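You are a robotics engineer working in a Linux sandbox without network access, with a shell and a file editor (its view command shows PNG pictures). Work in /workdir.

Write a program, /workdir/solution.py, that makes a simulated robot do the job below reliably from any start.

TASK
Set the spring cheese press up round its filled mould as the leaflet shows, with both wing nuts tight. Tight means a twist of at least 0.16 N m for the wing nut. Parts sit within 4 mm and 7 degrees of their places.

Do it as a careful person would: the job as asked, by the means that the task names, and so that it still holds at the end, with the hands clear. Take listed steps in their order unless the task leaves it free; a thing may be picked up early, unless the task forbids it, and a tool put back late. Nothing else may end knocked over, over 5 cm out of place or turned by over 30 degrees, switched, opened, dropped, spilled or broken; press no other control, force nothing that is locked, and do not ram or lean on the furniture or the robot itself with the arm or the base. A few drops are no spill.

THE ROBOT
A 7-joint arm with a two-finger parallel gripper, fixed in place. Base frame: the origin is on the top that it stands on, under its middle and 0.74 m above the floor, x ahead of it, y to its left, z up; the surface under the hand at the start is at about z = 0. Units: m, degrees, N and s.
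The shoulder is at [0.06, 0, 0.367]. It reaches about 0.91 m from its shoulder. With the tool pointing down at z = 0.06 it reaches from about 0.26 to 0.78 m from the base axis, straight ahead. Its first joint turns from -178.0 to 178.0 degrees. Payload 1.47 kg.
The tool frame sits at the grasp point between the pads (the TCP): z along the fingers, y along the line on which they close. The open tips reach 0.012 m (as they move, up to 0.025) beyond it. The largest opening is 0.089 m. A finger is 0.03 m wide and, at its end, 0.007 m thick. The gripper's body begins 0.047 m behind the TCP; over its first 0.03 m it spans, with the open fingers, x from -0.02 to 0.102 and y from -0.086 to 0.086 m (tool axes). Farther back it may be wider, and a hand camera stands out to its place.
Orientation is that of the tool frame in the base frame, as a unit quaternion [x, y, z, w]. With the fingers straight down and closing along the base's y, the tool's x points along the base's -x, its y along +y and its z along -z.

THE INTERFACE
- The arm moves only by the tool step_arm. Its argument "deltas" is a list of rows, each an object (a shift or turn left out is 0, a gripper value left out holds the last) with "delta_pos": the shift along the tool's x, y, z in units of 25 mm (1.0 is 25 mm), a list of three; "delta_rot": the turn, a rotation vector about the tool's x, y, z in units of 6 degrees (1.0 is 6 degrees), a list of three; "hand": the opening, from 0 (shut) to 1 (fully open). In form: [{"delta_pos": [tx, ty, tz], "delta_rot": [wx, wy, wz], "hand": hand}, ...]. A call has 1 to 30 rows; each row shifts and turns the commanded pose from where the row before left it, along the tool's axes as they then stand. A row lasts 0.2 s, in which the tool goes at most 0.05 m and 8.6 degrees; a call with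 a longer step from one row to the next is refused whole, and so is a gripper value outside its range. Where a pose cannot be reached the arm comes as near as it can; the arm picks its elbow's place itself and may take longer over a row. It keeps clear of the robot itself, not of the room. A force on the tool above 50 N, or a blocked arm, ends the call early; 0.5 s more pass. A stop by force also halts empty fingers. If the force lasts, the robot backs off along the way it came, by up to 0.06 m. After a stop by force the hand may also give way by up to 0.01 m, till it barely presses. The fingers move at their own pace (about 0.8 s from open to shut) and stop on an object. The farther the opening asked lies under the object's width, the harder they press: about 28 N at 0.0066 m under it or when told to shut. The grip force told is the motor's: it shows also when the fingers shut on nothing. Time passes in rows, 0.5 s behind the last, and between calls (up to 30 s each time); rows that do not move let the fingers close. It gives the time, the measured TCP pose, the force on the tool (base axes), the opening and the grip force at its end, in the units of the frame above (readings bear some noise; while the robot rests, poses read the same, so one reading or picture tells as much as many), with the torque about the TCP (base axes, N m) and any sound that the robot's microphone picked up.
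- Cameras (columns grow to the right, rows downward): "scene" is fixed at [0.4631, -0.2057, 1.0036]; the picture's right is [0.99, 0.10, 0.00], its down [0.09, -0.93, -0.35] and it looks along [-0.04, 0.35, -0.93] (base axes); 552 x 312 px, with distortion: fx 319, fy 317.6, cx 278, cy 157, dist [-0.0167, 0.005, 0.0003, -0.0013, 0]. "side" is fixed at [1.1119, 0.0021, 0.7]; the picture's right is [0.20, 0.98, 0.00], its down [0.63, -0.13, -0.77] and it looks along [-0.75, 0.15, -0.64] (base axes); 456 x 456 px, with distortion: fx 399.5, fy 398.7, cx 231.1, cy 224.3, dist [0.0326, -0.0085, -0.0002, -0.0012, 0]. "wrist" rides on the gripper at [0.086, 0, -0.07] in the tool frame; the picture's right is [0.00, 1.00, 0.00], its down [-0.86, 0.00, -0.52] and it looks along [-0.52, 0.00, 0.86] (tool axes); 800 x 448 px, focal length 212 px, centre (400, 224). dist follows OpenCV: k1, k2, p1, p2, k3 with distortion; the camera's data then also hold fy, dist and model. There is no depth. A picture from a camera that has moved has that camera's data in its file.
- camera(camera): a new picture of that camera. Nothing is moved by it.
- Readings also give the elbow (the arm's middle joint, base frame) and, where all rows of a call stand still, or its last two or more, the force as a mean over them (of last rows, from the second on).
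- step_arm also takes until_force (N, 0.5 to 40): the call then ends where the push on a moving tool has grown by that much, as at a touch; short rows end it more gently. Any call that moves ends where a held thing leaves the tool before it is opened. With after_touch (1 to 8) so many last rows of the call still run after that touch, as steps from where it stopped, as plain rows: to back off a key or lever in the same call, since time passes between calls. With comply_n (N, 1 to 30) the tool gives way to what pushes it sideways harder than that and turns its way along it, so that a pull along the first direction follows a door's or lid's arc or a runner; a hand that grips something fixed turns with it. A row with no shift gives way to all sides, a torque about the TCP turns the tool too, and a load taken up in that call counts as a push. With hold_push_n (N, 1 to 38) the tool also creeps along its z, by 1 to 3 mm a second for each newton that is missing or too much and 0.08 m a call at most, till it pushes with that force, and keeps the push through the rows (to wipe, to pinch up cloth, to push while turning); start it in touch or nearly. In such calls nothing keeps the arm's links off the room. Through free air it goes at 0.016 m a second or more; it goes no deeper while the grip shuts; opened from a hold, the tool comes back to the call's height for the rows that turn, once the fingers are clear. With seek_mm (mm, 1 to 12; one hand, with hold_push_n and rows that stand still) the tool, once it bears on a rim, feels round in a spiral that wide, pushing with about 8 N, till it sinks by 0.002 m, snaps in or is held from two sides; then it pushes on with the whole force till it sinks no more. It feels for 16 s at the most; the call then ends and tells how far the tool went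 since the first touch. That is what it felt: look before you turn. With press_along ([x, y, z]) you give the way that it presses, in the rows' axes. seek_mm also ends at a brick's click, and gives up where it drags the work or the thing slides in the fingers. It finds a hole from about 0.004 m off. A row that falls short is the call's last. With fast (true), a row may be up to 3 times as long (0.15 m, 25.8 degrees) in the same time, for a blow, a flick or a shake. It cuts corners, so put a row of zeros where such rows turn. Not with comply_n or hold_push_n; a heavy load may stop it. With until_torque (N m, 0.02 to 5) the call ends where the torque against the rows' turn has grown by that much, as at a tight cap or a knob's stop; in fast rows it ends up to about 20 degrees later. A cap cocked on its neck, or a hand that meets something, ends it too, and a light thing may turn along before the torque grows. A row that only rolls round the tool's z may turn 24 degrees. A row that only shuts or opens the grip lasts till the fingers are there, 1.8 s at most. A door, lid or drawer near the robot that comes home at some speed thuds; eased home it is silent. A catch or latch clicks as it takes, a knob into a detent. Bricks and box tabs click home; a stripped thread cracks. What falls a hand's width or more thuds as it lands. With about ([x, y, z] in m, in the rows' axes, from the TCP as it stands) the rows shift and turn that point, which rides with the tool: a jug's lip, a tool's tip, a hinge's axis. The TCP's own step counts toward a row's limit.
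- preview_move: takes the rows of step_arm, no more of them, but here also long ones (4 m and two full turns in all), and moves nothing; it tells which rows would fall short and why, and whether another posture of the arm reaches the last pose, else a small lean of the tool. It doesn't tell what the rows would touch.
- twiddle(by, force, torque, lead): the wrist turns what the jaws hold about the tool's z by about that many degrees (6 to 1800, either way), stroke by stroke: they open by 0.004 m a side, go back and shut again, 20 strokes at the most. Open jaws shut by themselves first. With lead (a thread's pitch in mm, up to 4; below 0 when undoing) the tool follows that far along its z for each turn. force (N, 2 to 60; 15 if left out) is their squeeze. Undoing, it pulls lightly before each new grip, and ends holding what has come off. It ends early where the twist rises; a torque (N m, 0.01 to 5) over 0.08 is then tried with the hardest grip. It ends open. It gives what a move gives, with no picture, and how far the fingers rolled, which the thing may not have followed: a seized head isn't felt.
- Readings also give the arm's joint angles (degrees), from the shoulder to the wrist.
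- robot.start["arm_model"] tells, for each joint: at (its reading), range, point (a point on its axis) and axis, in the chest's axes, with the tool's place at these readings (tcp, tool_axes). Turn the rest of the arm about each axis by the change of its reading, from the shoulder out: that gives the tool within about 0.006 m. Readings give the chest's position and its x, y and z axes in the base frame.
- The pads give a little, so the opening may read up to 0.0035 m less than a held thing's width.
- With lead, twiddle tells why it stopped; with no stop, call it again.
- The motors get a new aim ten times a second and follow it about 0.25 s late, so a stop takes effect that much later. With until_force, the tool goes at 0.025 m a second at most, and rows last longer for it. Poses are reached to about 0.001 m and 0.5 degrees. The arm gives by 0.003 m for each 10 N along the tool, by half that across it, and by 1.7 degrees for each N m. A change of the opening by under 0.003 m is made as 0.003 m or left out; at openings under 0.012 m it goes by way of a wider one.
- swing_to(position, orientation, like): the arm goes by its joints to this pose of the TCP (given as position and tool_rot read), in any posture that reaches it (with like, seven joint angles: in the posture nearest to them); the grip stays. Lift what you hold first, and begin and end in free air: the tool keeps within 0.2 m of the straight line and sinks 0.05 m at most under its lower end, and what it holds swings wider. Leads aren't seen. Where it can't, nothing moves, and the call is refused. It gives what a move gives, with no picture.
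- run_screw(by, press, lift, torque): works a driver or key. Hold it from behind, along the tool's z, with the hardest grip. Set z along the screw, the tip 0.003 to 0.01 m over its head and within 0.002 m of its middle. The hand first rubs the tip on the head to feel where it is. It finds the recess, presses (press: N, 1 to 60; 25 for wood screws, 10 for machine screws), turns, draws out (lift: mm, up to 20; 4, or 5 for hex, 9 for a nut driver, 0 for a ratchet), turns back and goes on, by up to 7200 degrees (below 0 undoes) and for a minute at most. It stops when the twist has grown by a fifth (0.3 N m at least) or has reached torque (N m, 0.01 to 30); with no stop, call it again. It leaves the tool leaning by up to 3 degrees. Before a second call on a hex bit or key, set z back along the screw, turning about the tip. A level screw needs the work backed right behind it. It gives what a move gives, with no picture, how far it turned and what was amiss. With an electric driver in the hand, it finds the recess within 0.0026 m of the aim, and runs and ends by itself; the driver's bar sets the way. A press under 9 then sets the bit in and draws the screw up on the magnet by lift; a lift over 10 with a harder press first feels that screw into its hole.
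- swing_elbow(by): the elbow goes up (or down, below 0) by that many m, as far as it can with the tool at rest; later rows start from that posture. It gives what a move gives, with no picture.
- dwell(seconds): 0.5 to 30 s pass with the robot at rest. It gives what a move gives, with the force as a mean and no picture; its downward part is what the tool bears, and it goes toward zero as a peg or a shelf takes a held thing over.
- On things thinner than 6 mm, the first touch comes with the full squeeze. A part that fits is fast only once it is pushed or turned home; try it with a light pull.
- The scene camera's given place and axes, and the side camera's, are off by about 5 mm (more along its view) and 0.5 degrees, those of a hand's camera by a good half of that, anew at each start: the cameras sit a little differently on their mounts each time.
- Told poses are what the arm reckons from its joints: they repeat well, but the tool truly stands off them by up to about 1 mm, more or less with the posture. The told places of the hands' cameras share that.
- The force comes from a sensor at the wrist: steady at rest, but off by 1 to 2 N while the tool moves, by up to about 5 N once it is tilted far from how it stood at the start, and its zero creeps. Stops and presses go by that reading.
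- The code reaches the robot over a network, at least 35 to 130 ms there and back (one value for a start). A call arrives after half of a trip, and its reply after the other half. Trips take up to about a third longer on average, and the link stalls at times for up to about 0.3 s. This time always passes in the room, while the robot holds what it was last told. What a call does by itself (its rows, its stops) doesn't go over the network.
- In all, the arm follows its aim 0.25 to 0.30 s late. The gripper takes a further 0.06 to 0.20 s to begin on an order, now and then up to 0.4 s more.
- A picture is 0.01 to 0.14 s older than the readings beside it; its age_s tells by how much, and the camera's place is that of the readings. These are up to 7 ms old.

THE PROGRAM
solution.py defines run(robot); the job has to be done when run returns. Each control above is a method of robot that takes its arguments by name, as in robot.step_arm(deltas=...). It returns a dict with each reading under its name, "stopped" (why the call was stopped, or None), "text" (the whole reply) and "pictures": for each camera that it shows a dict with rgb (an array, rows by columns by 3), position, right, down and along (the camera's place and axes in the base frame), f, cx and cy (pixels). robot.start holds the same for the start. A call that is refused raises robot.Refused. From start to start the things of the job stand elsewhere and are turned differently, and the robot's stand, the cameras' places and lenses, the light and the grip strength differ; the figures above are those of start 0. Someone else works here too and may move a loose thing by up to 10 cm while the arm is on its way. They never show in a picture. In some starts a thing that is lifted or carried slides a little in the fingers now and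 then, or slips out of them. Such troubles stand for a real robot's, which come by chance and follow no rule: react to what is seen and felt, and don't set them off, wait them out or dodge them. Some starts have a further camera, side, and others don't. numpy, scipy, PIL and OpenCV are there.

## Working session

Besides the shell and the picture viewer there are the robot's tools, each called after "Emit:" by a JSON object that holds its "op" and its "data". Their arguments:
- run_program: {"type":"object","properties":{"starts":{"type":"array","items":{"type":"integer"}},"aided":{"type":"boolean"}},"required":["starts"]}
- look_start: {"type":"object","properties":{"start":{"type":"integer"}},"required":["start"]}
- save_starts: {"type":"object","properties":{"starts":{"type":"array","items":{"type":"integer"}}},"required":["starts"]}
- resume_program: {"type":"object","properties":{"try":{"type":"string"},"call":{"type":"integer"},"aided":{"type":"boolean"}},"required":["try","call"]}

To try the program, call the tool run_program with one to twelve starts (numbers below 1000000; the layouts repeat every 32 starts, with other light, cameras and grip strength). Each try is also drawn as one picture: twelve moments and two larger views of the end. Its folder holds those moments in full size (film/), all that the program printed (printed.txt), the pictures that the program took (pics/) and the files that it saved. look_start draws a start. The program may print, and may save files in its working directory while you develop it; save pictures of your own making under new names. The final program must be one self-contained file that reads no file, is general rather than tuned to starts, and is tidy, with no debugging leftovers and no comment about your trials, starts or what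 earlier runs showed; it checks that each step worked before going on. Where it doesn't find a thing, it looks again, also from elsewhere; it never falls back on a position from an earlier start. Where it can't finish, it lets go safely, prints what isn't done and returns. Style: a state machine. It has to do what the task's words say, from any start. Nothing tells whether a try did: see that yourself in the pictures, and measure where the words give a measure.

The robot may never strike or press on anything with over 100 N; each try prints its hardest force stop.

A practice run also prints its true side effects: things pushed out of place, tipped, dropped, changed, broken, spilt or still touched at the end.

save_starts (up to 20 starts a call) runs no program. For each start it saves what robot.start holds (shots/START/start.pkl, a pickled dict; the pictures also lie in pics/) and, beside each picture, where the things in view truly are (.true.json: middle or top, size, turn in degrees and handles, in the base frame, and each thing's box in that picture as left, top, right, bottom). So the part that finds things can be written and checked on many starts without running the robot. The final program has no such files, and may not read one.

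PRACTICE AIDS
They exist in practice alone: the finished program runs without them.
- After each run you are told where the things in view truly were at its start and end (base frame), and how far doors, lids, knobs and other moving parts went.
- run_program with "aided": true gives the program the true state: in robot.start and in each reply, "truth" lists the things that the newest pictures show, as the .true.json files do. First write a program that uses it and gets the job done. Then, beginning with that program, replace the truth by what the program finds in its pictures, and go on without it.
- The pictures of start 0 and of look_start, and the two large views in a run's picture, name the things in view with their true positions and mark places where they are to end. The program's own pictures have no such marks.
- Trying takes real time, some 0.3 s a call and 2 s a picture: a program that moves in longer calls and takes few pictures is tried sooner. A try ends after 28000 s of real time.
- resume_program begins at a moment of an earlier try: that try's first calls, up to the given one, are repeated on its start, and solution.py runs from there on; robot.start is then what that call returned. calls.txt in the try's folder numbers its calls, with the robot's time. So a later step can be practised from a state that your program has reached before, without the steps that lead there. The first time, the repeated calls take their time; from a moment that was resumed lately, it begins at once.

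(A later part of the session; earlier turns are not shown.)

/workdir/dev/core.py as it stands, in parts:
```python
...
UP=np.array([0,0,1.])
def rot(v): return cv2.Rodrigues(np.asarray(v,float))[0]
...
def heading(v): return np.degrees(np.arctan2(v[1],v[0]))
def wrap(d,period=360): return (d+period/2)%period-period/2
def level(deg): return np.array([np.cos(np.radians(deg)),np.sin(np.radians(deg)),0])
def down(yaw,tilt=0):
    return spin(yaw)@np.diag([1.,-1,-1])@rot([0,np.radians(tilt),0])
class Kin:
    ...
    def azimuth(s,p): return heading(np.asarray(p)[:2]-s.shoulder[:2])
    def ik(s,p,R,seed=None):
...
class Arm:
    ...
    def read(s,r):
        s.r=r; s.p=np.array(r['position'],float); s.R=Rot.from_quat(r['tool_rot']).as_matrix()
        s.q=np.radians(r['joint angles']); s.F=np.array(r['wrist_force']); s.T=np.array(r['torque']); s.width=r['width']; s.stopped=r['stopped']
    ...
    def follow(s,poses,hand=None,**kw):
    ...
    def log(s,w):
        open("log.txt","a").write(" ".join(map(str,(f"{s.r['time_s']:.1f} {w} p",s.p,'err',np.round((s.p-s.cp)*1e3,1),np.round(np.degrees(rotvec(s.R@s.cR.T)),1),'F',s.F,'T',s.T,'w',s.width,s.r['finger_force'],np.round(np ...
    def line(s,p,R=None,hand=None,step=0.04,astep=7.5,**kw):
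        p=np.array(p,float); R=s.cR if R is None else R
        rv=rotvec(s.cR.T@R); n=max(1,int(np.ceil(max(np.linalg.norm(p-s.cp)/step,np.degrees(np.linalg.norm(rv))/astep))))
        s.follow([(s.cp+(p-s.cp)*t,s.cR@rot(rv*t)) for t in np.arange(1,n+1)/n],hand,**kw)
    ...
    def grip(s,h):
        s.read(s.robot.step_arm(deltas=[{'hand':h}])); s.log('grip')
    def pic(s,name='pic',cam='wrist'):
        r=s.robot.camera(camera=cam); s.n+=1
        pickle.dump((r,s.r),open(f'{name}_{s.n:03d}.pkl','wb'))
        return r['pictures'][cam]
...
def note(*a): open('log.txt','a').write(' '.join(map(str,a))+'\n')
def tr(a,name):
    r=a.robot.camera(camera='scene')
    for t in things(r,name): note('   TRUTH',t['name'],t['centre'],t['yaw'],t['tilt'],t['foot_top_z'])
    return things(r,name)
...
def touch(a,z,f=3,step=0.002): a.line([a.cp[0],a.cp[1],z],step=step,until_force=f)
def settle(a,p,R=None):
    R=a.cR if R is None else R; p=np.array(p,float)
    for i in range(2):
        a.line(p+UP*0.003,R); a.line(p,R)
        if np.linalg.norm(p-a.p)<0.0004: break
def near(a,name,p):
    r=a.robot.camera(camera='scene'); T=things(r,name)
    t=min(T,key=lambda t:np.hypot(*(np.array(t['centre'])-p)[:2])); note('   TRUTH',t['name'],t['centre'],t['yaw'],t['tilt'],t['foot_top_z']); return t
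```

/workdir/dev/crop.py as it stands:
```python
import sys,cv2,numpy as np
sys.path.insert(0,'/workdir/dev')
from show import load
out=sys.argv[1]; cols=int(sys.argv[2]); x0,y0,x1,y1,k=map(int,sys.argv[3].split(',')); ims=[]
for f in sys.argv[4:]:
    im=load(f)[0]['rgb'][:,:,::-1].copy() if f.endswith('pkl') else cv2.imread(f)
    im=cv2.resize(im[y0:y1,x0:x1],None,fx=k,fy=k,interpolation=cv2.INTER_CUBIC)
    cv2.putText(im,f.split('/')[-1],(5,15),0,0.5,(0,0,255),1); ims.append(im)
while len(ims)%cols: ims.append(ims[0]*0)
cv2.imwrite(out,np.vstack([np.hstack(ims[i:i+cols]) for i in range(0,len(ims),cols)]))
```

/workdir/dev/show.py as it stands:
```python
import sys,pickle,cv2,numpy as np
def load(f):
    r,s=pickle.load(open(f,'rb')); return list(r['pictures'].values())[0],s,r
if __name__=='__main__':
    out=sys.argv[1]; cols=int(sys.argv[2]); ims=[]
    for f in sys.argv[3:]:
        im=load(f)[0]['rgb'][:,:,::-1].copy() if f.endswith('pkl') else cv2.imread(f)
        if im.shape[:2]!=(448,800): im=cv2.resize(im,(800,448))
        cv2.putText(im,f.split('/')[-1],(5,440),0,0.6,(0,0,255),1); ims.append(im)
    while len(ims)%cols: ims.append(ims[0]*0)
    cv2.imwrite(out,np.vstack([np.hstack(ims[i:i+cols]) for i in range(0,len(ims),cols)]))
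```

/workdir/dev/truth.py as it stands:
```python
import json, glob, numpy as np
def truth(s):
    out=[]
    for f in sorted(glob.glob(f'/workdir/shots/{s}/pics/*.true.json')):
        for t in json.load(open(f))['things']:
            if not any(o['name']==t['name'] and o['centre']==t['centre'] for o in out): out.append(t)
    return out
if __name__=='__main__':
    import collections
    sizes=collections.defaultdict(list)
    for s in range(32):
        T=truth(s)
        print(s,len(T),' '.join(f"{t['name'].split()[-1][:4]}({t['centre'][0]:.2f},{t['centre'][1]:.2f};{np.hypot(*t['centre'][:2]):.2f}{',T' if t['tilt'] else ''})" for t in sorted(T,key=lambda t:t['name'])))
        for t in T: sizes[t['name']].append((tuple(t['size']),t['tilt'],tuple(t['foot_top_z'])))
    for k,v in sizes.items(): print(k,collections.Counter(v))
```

View /workdir/dev/v.png

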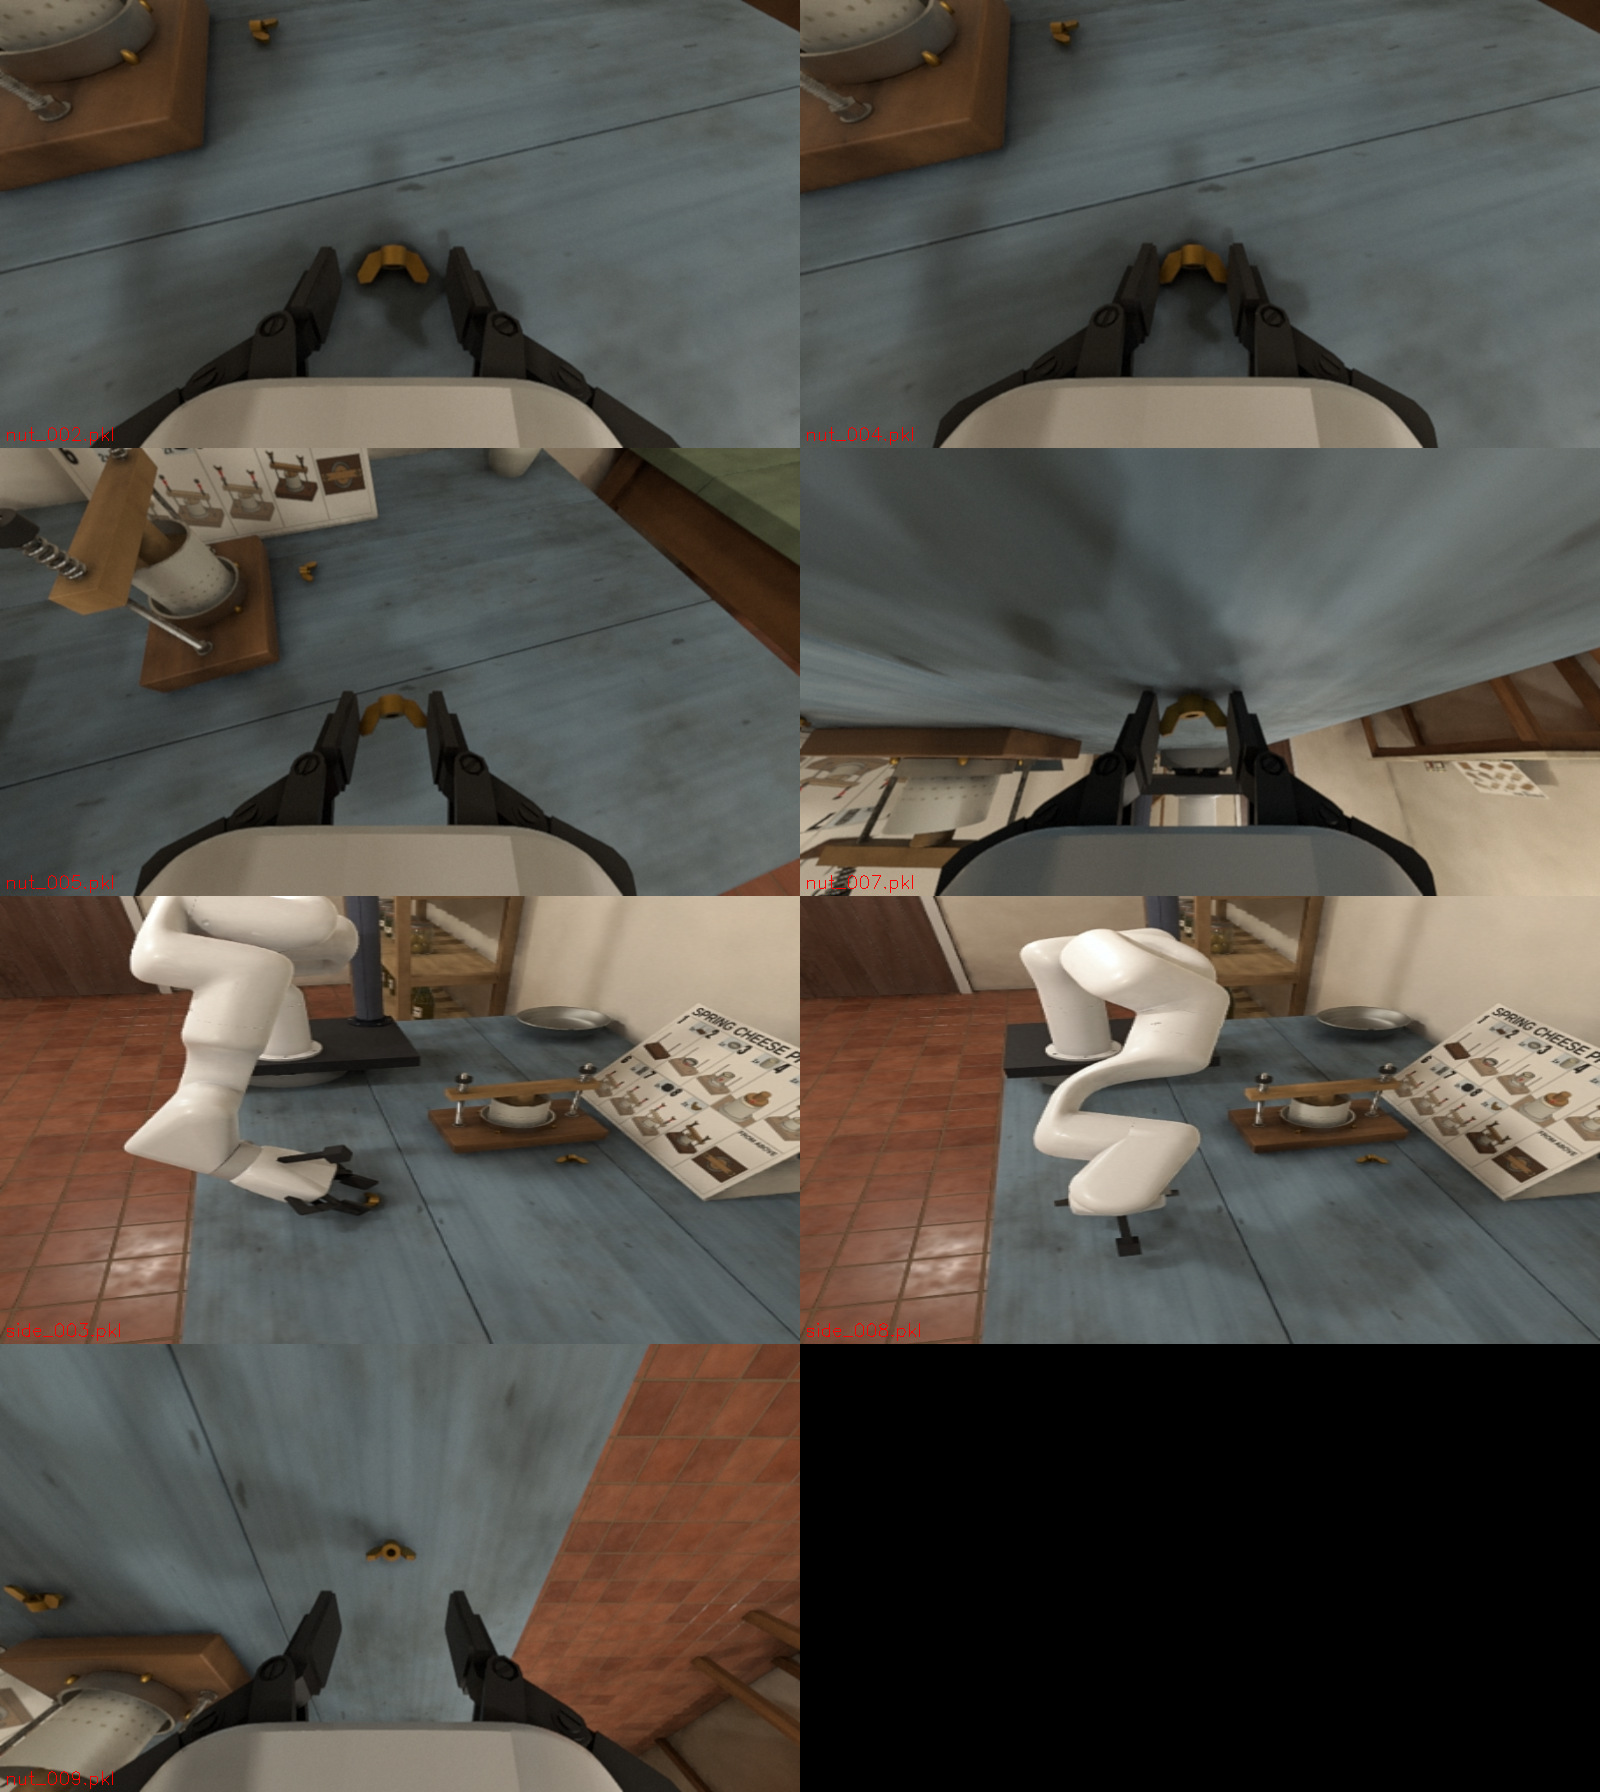

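```bash
cd /workdir; cat dev/core.py > solution.py; cat >> solution.py <<'EOF'
def turn(a,deg,dz=0,step=15,**kw):
    n=int(np.ceil(abs(deg)/step)); a.follow([(a.cp+UP*dz*i/n,a.cR@rot([0,0,np.radians(deg*i/n)])) for i in range(1,n+1)],**kw)
def run(robot):
    a=Arm(robot); k=a.kin
    B=np.array([0.3668,0.3118,0]); Y=-87.7
    rods=[B+0.088*level(Y),B-0.088*level(Y)]; rod=rods[0]
    t=near(a,'nut',np.array([0.55,0,0])); s=np.array(t['centre'])*[1,1,0]; z=0.028
    R=down(t['yaw']); a.line(s+UP*0.1,R,hand=0.4); settle(a,s+UP*z); a.grip(0); a.pic('nut'); near(a,'nut',s); a.line(s+UP*0.28)
    R=down(k.azimuth(rod)+160); q=k.ik(rod+UP*0.28,R); note(np.degrees(q))
    a.read(robot.swing_to(position=(rod+UP*0.28).tolist(),orientation=Rot.from_matrix(R).as_quat().tolist(),like=np.degrees(q).tolist())); a.cp,a.cR=rod+UP*0.28,R; a.log('swing')
    settle(a,rod+UP*(0.197+z),R); near(a,'nut',rod); a.pic('nut')
    touch(a,0.175+z,f=4,step=0.001); near(a,'nut',rod); a.pic('nut')
    for i in range(5):
        turn(a,60,hold_push_n=4); near(a,'nut',rod)
    a.pic('nut')
    a.line(a.cp+UP*0.004,step=0.001,until_force=4); near(a,'nut',rod); near(a,'base',rod)
EOF
```

```text
(no output)
```

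Emit:
{"op": "resume_program", "data": {"try": "011_start0", "call": 216, "aided": true}}

```text
start 0: the program ran to its end; ended at 296 s after 32 calls; force stops 0; side effects: press nut0 is still touched; picture: runs/012_start0/film.png
truly, at the start (base frame, m): press base middle [0.367, 0.312, 0.096], turned -88.0 degrees; drip dish middle [0.193, 0.119, 0.01], turned 16.0 degrees; filled cheese mould middle [0.135, 0.369, 0.036], turned -176.0 degrees; cheese follower middle [0.628, 0.33, 0.022], turned 28.0 degrees; cross bar middle [0.399, 0.145, 0.009], turned 6.0 degrees; press spring middle [0.579, 0.409, 0.014], turned 105.0 degrees; thrust collar middle [0.469, 0.046, 0.005], turned -141.0 degrees; press spring middle [0.493, 0.198, 0.014], turned -140.0 degrees; thrust collar middle [0.698, 0.19, 0.005], turned -28.0 degrees; wing nut middle [0.567, 0.064, 0.008], turned -16.0 degrees; wing nut middle [0.499, 0.351, 0.008], turned 73.0 degrees; cheese press leaflet middle [0.431, 0.562, 0.133], turned 0.0 degrees
truly, at the end (base frame, m): press base middle [0.367, 0.312, 0.096], turned -88.0 degrees; drip dish middle [0.366, 0.312, 0.042], turned -27.0 degrees; filled cheese mould middle [0.366, 0.313, 0.071], turned 146.0 degrees; cheese follower middle [0.366, 0.313, 0.103], turned 39.0 degrees; cross bar middle [0.367, 0.312, 0.134], turned 93.0 degrees; press spring middle [0.363, 0.4, 0.157], turned 69.0 degrees; thrust collar middle [0.37, 0.224, 0.175], turned -154.0 degrees; press spring middle [0.37, 0.225, 0.157], turned -155.0 degrees; thrust collar middle [0.364, 0.4, 0.176], turned -43.0 degrees; wing nut middle [0.371, 0.224, 0.198], turned -103.0 degrees; wing nut middle [0.499, 0.351, 0.008], turned 73.0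 degrees; cheese press leaflet middle [0.431, 0.562, 0.133], turned 0.0 degrees
```

```bash
cd /workdir; cut -c1-250 runs/012_start0/log.txt; tail -1 runs/012_start0/calls.txt; python3 dev/crop.py dev/v.png 2 280,170,520,340,3 runs/012_start0/nut_*.pkl
```

```text
   TRUTH wing nut [0.551, 0.003, 0.011] -90.0 0 [0.0, 0.021]
269.5 move p [0.5511 0.0042 0.1012] err [0.1 1.2 1.2] [ 0.2 -0.2  0.1] F [-0.1  0.  -0.2] T [ 0.   -0.02  0.02] w 0.0353 0.0 [ 60.  53. -64. 119.  64.  53.  49.]  
270.5 move p [0.551  0.0029 0.0316] err [ 0.  -0.1  0.6] [ 0.  -0.   0.1] F [ 0.2  0.2 -0.2] T [-0.04  0.03  0.01] w 0.0353 0.1 [ 55.  60. -55. 116.  72.  49.  45.]  
271.3 move p [0.5508 0.0034 0.0278] err [-0.2  0.4 -0.2] [ 0.  -0.   0.3] F [-0.2  0.1 -0.4] T [-0.04 -0.02  0.03] w 0.0353 0.1 [ 55.  61. -55. 116.  73.  48.  45.]  
272.1 move p [0.5507 0.0031 0.0315] err [-0.3  0.1  0.5] [ 0.2 -0.2  0.1] F [ 0.2 -0.4  0.1] T [0.04 0.03 0.02] w 0.0353 0.1 [ 55.  60. -55. 116.  72.  49.  45.]  
272.9 move p [0.5516 0.0035 0.0282] err [0.6 0.5 0.2] [ 0.  -0.   0.1] F [-0.4  0.3 -0.1] T [-0.04 -0.06  0.02] w 0.0353 0.0 [ 54.  61. -55. 115.  73.  48.  45.]  
274.1 grip p [0.5516 0.0035 0.0283] err [0.4 0.4 0.2] [ 0.  -0.   0.3] F [0.  0.4 0.2] T [-0.05  0.01  0.02] w 0.016 28.1 [ 54.  61. -55. 115.  72.  48.  45.]  
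   TRUTH wing nut [0.552, 0.003, 0.011] -90.0 0 [0.0, 0.021]
276.3 move p [0.5506 0.0035 0.2799] err [-0.4  0.5 -0.1] [0.1 0.1 0.3] F [-0.1  0.3 -0.3] T [-0.05  0.01  0.02] w 0.016 27.9 [ 74.  42. -88. 114.  45.  71.  58.]  
[  35.8347  -13.3284   -0.0003  139.1405   -0.0061   54.192  -160.0053]
281.4 swing p [0.371  0.2237 0.2805] err [ 0.7 -0.2  0.5] [ 0.  -0.1 -0.1] F [ 0.   0.2 -0.6] T [-0.05  0.    0.01] w 0.016 27.9 [  38.  -13.   -2.  139.   -1.   54. -159.]  
282.4 move p [0.3706 0.224  0.2279] err [ 0.3  0.1 -0.1] [ 0.  -0.1 -0.2] F [-0.1  0.1 -0.2] T [-0.03 -0.02  0.01] w 0.016 27.5 [  38.   -8.   -2.  144.   -0.   44. -159.]  
283.2 move p [0.3705 0.2239 0.2253] err [0.2 0.  0.3] [ 0.  -0.1 -0.2] F [-0.1  0.  -0.5] T [-0.02 -0.02  0.02] w 0.016 27.5 [  38.   -8.   -2.  144.   -0.   44. -159.]  
   TRUTH wing nut [0.37, 0.224, 0.208] -164.0 0 [0.198, 0.219]
286.2 move p [0.3708 0.2236 0.2155] err [0. 0. 0.] [0. 0. 0.] F [ 0.4 -1.4  0.3] T [-0.03 -0.02  0.01] w 0.016 28.2 [  38.   -6.   -2.  144.   -0.   42. -159.] stopped in row 12: the force on the tool changed by as much as was asked; the commanded po
   TRUTH wing nut [0.371, 0.224, 0.199] -164.0 0 [0.188, 0.209]
287.8 move p [0.3707 0.2227 0.2152] err [0. 0. 0.] [0. 0. 0.] F [-1.1 -3.5  2.7] T [-0.03  0.    0.05] w 0.016 27.9 [  34.   -6.    2.  144.    0.   42. -100.]  
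   TRUTH wing nut [0.371, 0.224, 0.199] 136.0 0 [0.188, 0.209]
289.3 move p [0.3699 0.2222 0.2152] err [0. 0. 0.] [0. 0. 0.] F [-3.8 -3.3  3.8] T [-0.13 -0.01  0.05] w 0.016 27.9 [ 30.  -6.   6. 144.   1.  42. -41.]  
   TRUTH wing nut [0.371, 0.224, 0.198] 76.0 0 [0.188, 0.209]
290.8 move p [0.3691 0.223  0.2147] err [0. 0. 0.] [0. 0. 0.] F [-3.3 -3.2  3.8] T [-0.04  0.1   0.05] w 0.016 28.3 [ 26.  -7.  10. 144.   1.  42.  19.]  
   TRUTH wing nut [0.371, 0.224, 0.198] 17.0 0 [0.188, 0.209]
292.3 move p [0.3695 0.2238 0.2146] err [0. 0. 0.] [0. 0. 0.] F [-2.9 -1.7  3.4] T [-0.02  0.04  0.03] w 0.016 27.8 [ 22.  -6.  14. 144.   2.  42.  78.]  
   TRUTH wing nut [0.371, 0.224, 0.198] -43.0 0 [0.187, 0.208]
293.7 move p [0.3702 0.2239 0.2143] err [0. 0. 0.] [0. 0. 0.] F [-1.7 -1.6  4.5] T [-0.04  0.03  0.06] w 0.016 28.1 [ 18.  -6.  18. 144.   3.  42. 138.]  
   TRUTH wing nut [0.371, 0.224, 0.198] -103.0 0 [0.187, 0.208]
295.6 move p [0.3702 0.2239 0.2143] err [0. 0. 0.] [0. 0. 0.] F [ 0.  -0.1 -0.6] T [-0.01  0.01 -0.01] w 0.016 27.6 [ 18.  -6.  18. 144.   3.  42. 137.] stopped in row 5: the force on the tool changed by as much as was asked; the commanded pose now l
   TRUTH wing nut [0.371, 0.224, 0.198] -103.0 0 [0.187, 0.208]
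   TRUTH press base [0.367, 0.312, 0.096] -88.0 0 [0.0, 0.193]
248 295.7 s camera
```

```bash
cd /workdir; cat >> dev/core.py <<'EOF'
def turn(a,deg,dz=0,step=15,**kw):
    n=int(np.ceil(abs(deg)/step)); a.follow([(a.cp+UP*dz*i/n,a.cR@rot([0,0,np.radians(deg*i/n)])) for i in range(1,n+1)],**kw)
def swing(a,p,R,seed=None):
    p=np.array(p,float); q=a.kin.ik(p,R,seed); note('want',np.degrees(q).round())
    a.read(a.robot.swing_to(position=p.tolist(),orientation=Rot.from_matrix(R).as_quat().tolist(),like=np.degrees(q).tolist())); a.cp,a.cR=p,R; a.log('swing')
EOF
cat dev/core.py > solution.py; cat >> solution.py <<'EOF'
def run(robot):
    a=Arm(robot); k=a.kin
    B=np.array([0.3668,0.3118,0]); Y=-87.7
    rods=[B+0.088*level(Y),B-0.088*level(Y)]; rod=rods[1]
    a.grip(0.62); a.line(a.cp+UP*0.07)
    t=near(a,'nut',np.array([0.499,0.351,0])); c=np.array(t['centre'])*[1,1,0]; w=level(t['yaw']-90)
    R=down(t['yaw']); swing(a,c+UP*0.28,R); a.line(c+UP*0.028,hand=0.45); a.grip(0); near(a,'nut',c); a.pic('nut'); a.line(c+UP*0.28)
    c=np.array([0.62,0.05,0]); w=level(k.azimuth(c)+180); R=down(heading(w)+90)
    swing(a,c+UP*0.28,R); a.line(c+UP*0.029); a.grip(0.45); a.line(c+UP*0.2)
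    t=near(a,'nut',c); c=np.array(t['centre']); w=level(t['yaw']-90)
    th=55; R=down(heading(-w),th)
    corner=(c+w*0.008)*[1,1,0]+UP*0.0015
    g=corner-R@np.array([-0.015,0,0.0235])
    swing(a,g+UP*0.15,R); a.line(g+UP*0.05,hand=0.7); a.line(g); a.pic('side','side'); a.grip(0.42); a.pic('nut'); near(a,'nut',c)
    a.line(g+UP*0.1); a.pic('nut'); near(a,'nut',c)
    base=R.T@(c-w*0.0105-g); spot=c*[1,1,0]
    R2=down(heading(-w),th-90)
    swing(a,spot+UP*0.12-R2@base,R2); near(a,'nut',spot); a.pic('nut')
    a.line(spot+UP*0.01-R2@base); a.line(spot-UP*0.002-R2@base,step=0.001,until_force=3); near(a,'nut',spot); a.pic('side','side')
    a.grip(0.7); a.line(a.cp+UP*0.12)
    t=near(a,'nut',spot); s=np.array(t['centre'])*[1,1,0]; z=0.028
    R=down(t['yaw']); swing(a,s+UP*0.12,R); a.grip(0.4); settle(a,s+UP*z); a.grip(0); a.line(s+UP*0.28)
    R=down(k.azimuth(rod)+90); swing(a,rod+UP*0.28,R)
    settle(a,rod+UP*(0.197+z),R); near(a,'nut',rod)
    touch(a,0.175+z,f=6,step=0.001); near(a,'nut',rod)
    turn(a,180,hold_push_n=3); near(a,'nut',rod); a.grip(0.62); a.line(a.cp+UP*0.04)
    zs=[0.187,0.187]
    for rnd in range(3):
        for j in (0,1):
            t=near(a,'nut',rods[j]); yaw=t['yaw']; az=k.azimuth(rods[j]); yaw=az+90+wrap(yaw-az-90,180)
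            swing(a,rods[j]+UP*0.27,down(yaw)); zz=t['foot_top_z'][0]+0.028
            a.line(rods[j]+UP*zz)
            for i in range(8):
                a.grip(0); turn(a,180,dz=-0.00065,step=18,until_torque=0.25); st=a.stopped
                r=robot.dwell(seconds=0.5); note('  mean',r.get('mean force'),r['torque'])
                a.grip(0.62)
                if st: break
                turn(a,-180,step=23)
            near(a,'nut',rods[j]); tr(a,'bar'); tr(a,'base'); a.line(a.cp+UP*0.05)
    a.pic('side','side')
EOF
```

```text
(no output)
```

Emit:
{"op": "resume_program", "data": {"try": "012_start0", "call": 248, "aided": true}}

```text
start 0: the program crashed; ended at 320 s after 24 calls; force stops 0; side effects: none; picture: runs/013_start0/film.png
truly, at the start (base frame, m): press base middle [0.367, 0.312, 0.096], turned -88.0 degrees; drip dish middle [0.193, 0.119, 0.01], turned 16.0 degrees; filled cheese mould middle [0.135, 0.369, 0.036], turned -176.0 degrees; cheese follower middle [0.628, 0.33, 0.022], turned 28.0 degrees; cross bar middle [0.399, 0.145, 0.009], turned 6.0 degrees; press spring middle [0.579, 0.409, 0.014], turned 105.0 degrees; thrust collar middle [0.469, 0.046, 0.005], turned -141.0 degrees; press spring middle [0.493, 0.198, 0.014], turned -140.0 degrees; thrust collar middle [0.698, 0.19, 0.005], turned -28.0 degrees; wing nut middle [0.567, 0.064, 0.008], turned -16.0 degrees; wing nut middle [0.499, 0.351, 0.008], turned 73.0 degrees; cheese press leaflet middle [0.431, 0.562, 0.133], turned 0.0 degrees
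truly, at the end (base frame, m): press base middle [0.367, 0.312, 0.096], turned -88.0 degrees; drip dish middle [0.367, 0.312, 0.042], turned -27.0 degrees; filled cheese mould middle [0.366, 0.313, 0.071], turned 146.0 degrees; cheese follower middle [0.366, 0.313, 0.103], turned 39.0 degrees; cross bar middle [0.367, 0.312, 0.134], turned 93.0 degrees; press spring middle [0.363, 0.4, 0.157], turned 69.0 degrees; thrust collar middle [0.37, 0.224, 0.175], turned -154.0 degrees; press spring middle [0.37, 0.225, 0.157], turned -155.0 degrees; thrust collar middle [0.364, 0.4, 0.176], turned -42.0 degrees; wing nut middle [0.552, 0.005, 0.011], turned 139.0 degrees; wing nut middle [0.624, 0.06, 0.008], turned -101.0 degrees
AttributeError: 'NoneType' object has no attribute 'degrees'

The above exception was the direct cause of the following exception:

Traceback (most recent call last):
  File "solution.py", line 127, in run
    swing(a,spot+UP*0.12-R2@base,R2); near(a,'nut',spot); a.pic('nut')
    ~~~~~^^^^^^^^^^^^^^^^^^^^^^^^^^^
  File "solution.py", line 108, in swing
    p=np.array(p,float); q=a.kin.ik(p,R,seed); note('want',np.degrees(q).round())
                                                           ~~~~~~~~~~^^^
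TypeError: loop of ufunc does not support argument 0 of type NoneType which has no callable degrees method
```

```bash
cd /workdir; f=runs/013_start0/log.txt; head -52 $f | cut -c1-220 | sed 's/T \[[^]]*\]//; s/err[^F]*//'; tail -n +53 $f | grep -B1 -E "mean|TRUTH" | grep -v -E "^--|mean" | cut -c1-200 | sed 's/err[^F]*//'; tail -1 runs/013_start0/calls.txt
```

```text
292.4 grip p [0.5507 0.0031 0.1898] F [-0.1 -0.1 -0.7]  w 0.0547 0.0 [ 71.  76. -93. 116.  77.  86. 175.]  
293.4 move p [0.5505 0.0033 0.2608] F [-0.1  0.3 -0.3]  w 0.0547 0.1 [  69.   78. -104.  112.   74.   97.  175.]  
   TRUTH wing nut [0.499, 0.351, 0.008] 73.0 90 [0.0, 0.016]
want [ 39.  20.   0.  99.  -0.  61. -34.]
298.3 swing p [0.499  0.3517 0.2803] F [-0.1  0.2  0.1]  w 0.0547 0.0 [ 41.  20.  -3.  99.   1.  61. -35.]  
300.5 move p [0.4995 0.351  0.0287] F [ 0.   0.2 -0.4]  w 0.0399 0.1 [ 39.  46.  -1. 104.   1.  30. -35.]  
301.7 grip p [0.4992 0.3513 0.0287] F [-0.3  0.3 -0.1]  w 0.0205 28.1 [ 39.  46.  -1. 104.   1.  30. -35.]  
   TRUTH wing nut [0.5, 0.351, 0.008] 74.0 89 [0.0, 0.016]
303.9 move p [0.4988 0.3504 0.2801] F [-0.1 -0.3 -0.2]  w 0.0201 28.1 [ 38.  20.   1.  99.  -0.  61. -34.]  
want [ 5. 20.  0. 99. -0. 61. 90.]
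307.1 swing p [0.6204 0.0498 0.2804] F [-0.1  0.  -0.4]  w 0.0205 27.8 [ 6. 20. -2. 99.  1. 61. 89.]  
309.3 move p [0.6198 0.0504 0.0284] F [-0.2  0.4 -0.8]  w 0.0205 28.1 [  5.  46.  -0. 104.   1.  30.  89.]  
310.5 grip p [0.62   0.0503 0.0287] F [ 0.1  0.2 -0.4]  w 0.0403 0.1 [  5.  46.  -0. 104.   1.  30.  89.]  
312.1 move p [0.6195 0.0499 0.1998] F [-0.2  0.  -0.3]  w 0.0403 0.1 [  6.  26.  -1. 104.   1.  50.  89.]  
   TRUTH wing nut [0.62, 0.054, 0.008] -84.0 90 [-0.006, 0.021]
want [  3.  31.   2. 145.  -0. -51.  -1.]
314.9 swing p [0.602  0.0523 0.1775] F [-0.2  0.  -1. ]  w 0.0403 0.0 [  4.  31.   2. 145.  -1. -51.  -1.]  
316.1 move p [0.6017 0.0521 0.0775] F [ 0.   0.1 -1.5]  w 0.0623 0.2 [  4.  52.   1. 135.  -1. -62.  -1.]  
317.1 move p [0.6019 0.0522 0.0274] F [ 0.   0.4 -1.7]  w 0.0623 0.0 [  4.  62.   1. 128.  -1. -66.  -2.]  
318.6 grip p [0.6017 0.0522 0.0278] F [ 0.2  0.5 -1.7]  w 0.0334 0.1 [  4.  62.   1. 128.  -1. -65.  -1.] stopped in row 1: the held thing left the tool; the commanded
   TRUTH wing nut [0.624, 0.06, 0.008] -101.0 90 [-0.006, 0.021]
320.0 move p [0.6016 0.0521 0.127 ] F [ 0.1  0.1 -1.3]  w 0.0369 0.0 [  4.  41.   2. 141.  -1. -57.  -1.]  
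   TRUTH wing nut [0.624, 0.06, 0.008] -101.0 90 [-0.006, 0.021]
272 320.1 s camera
```

```bash
cd /workdir; python3 - <<'EOF'
import cv2,numpy as np,pickle,sys
sys.path.insert(0,'dev')
from truth import truth
ims=[]
for s in range(32):
    st=pickle.load(open(f'shots/{s}/start.pkl','rb'))
    im=st['pictures']['scene']['rgb'][:,:,::-1].copy(); im=cv2.resize(im,(460,260)); cv2.putText(im,str(s),(5,20),0,0.7,(0,0,255),2); ims.append(im)
cv2.imwrite('dev/s0.png',np.vstack([np.hstack(ims[i:i+4]) for i in range(0,32,4)]))
for s in range(32):
    T=truth(s); L=[t for t in T if 'leaf' in t['name']]; B=[t for t in T if 'base' in t['name']]
    print(s,[(t['centre'][:2],t['yaw']) for t in L+B],sorted(set(t['name'] for t in T)-{'press base','drip dish','filled cheese mould','cheese follower','cross bar','press spring','thrust collar','wing nut','cheese press leaflet'}))
EOF
```

```text
0 [([0.431, 0.562], 0.0), ([0.367, 0.312], -88.0)] []
1 [([0.564, -0.385], -92.0), ([0.276, -0.425], -93.0)] []
2 [([0.549, 0.475], 0.0), ([0.44, 0.163], 4.0)] []
3 [([0.4, 0.364], 1.0)] []
4 [([0.419, 0.202], 7.0)] []
5 [([0.675, 0.108], -40.0), ([0.469, -0.055], -40.0)] []
6 [([0.481, -0.226], -45.0)] []
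7 [([0.441, 0.171], 16.0)] []
8 [([0.394, 0.514], 3.0), ([0.397, 0.249], -8.0)] []
9 [([0.338, -0.095], -39.0)] []
10 [([0.387, 0.227], -2.0)] []
11 [([0.642, 0.063], -46.0), ([0.469, -0.176], -42.0)] []
12 [([0.448, 0.557], -90.0), ([0.207, 0.487], 72.0)] []
13 [([0.351, 0.418], 1.0), ([0.444, 0.173], -96.0)] []
14 [([0.355, 0.569], 0.0), ([0.33, 0.292], 5.0)] []
15 [([0.435, 0.557], -4.0), ([0.422, 0.352], 0.0)] []
16 [([0.3, 0.23], 0.0)] []
17 [([0.542, 0.522], -1.0), ([0.519, 0.301], -4.0)] []
18 [([0.461, 0.372], 0.0), ([0.45, 0.13], 0.0)] ['tin whey basin']
19 [([0.262, 0.43], 65.0)] []
20 [([0.589, 0.205], -46.0), ([0.427, -0.039], -45.0)] []
21 [([0.562, -0.299], -88.0), ([0.254, -0.302], 107.0)] []
22 [([0.574, -0.371], -90.0), ([0.32, -0.413], -84.0)] []
23 [([0.544, 0.245], 5.0)] []
24 [([0.429, 0.197], -5.0)] []
25 [([0.42, 0.273], 1.0)] []
26 [([0.595, 0.073], -44.0), ([0.402, -0.139], -46.0)] []
27 [([0.28, -0.4], -90.0)] []
28 [([0.421, 0.551], -2.0), ([0.471, 0.254], -16.0)] []
29 [([0.559, 0.125], 142.0)] ['enamel whey jug']
30 [([0.412, 0.388], -4.0), ([0.438, 0.132], -1.0)] []
31 [([0.679, -0.059], -134.0), ([0.497, 0.156], -131.0)] []
```

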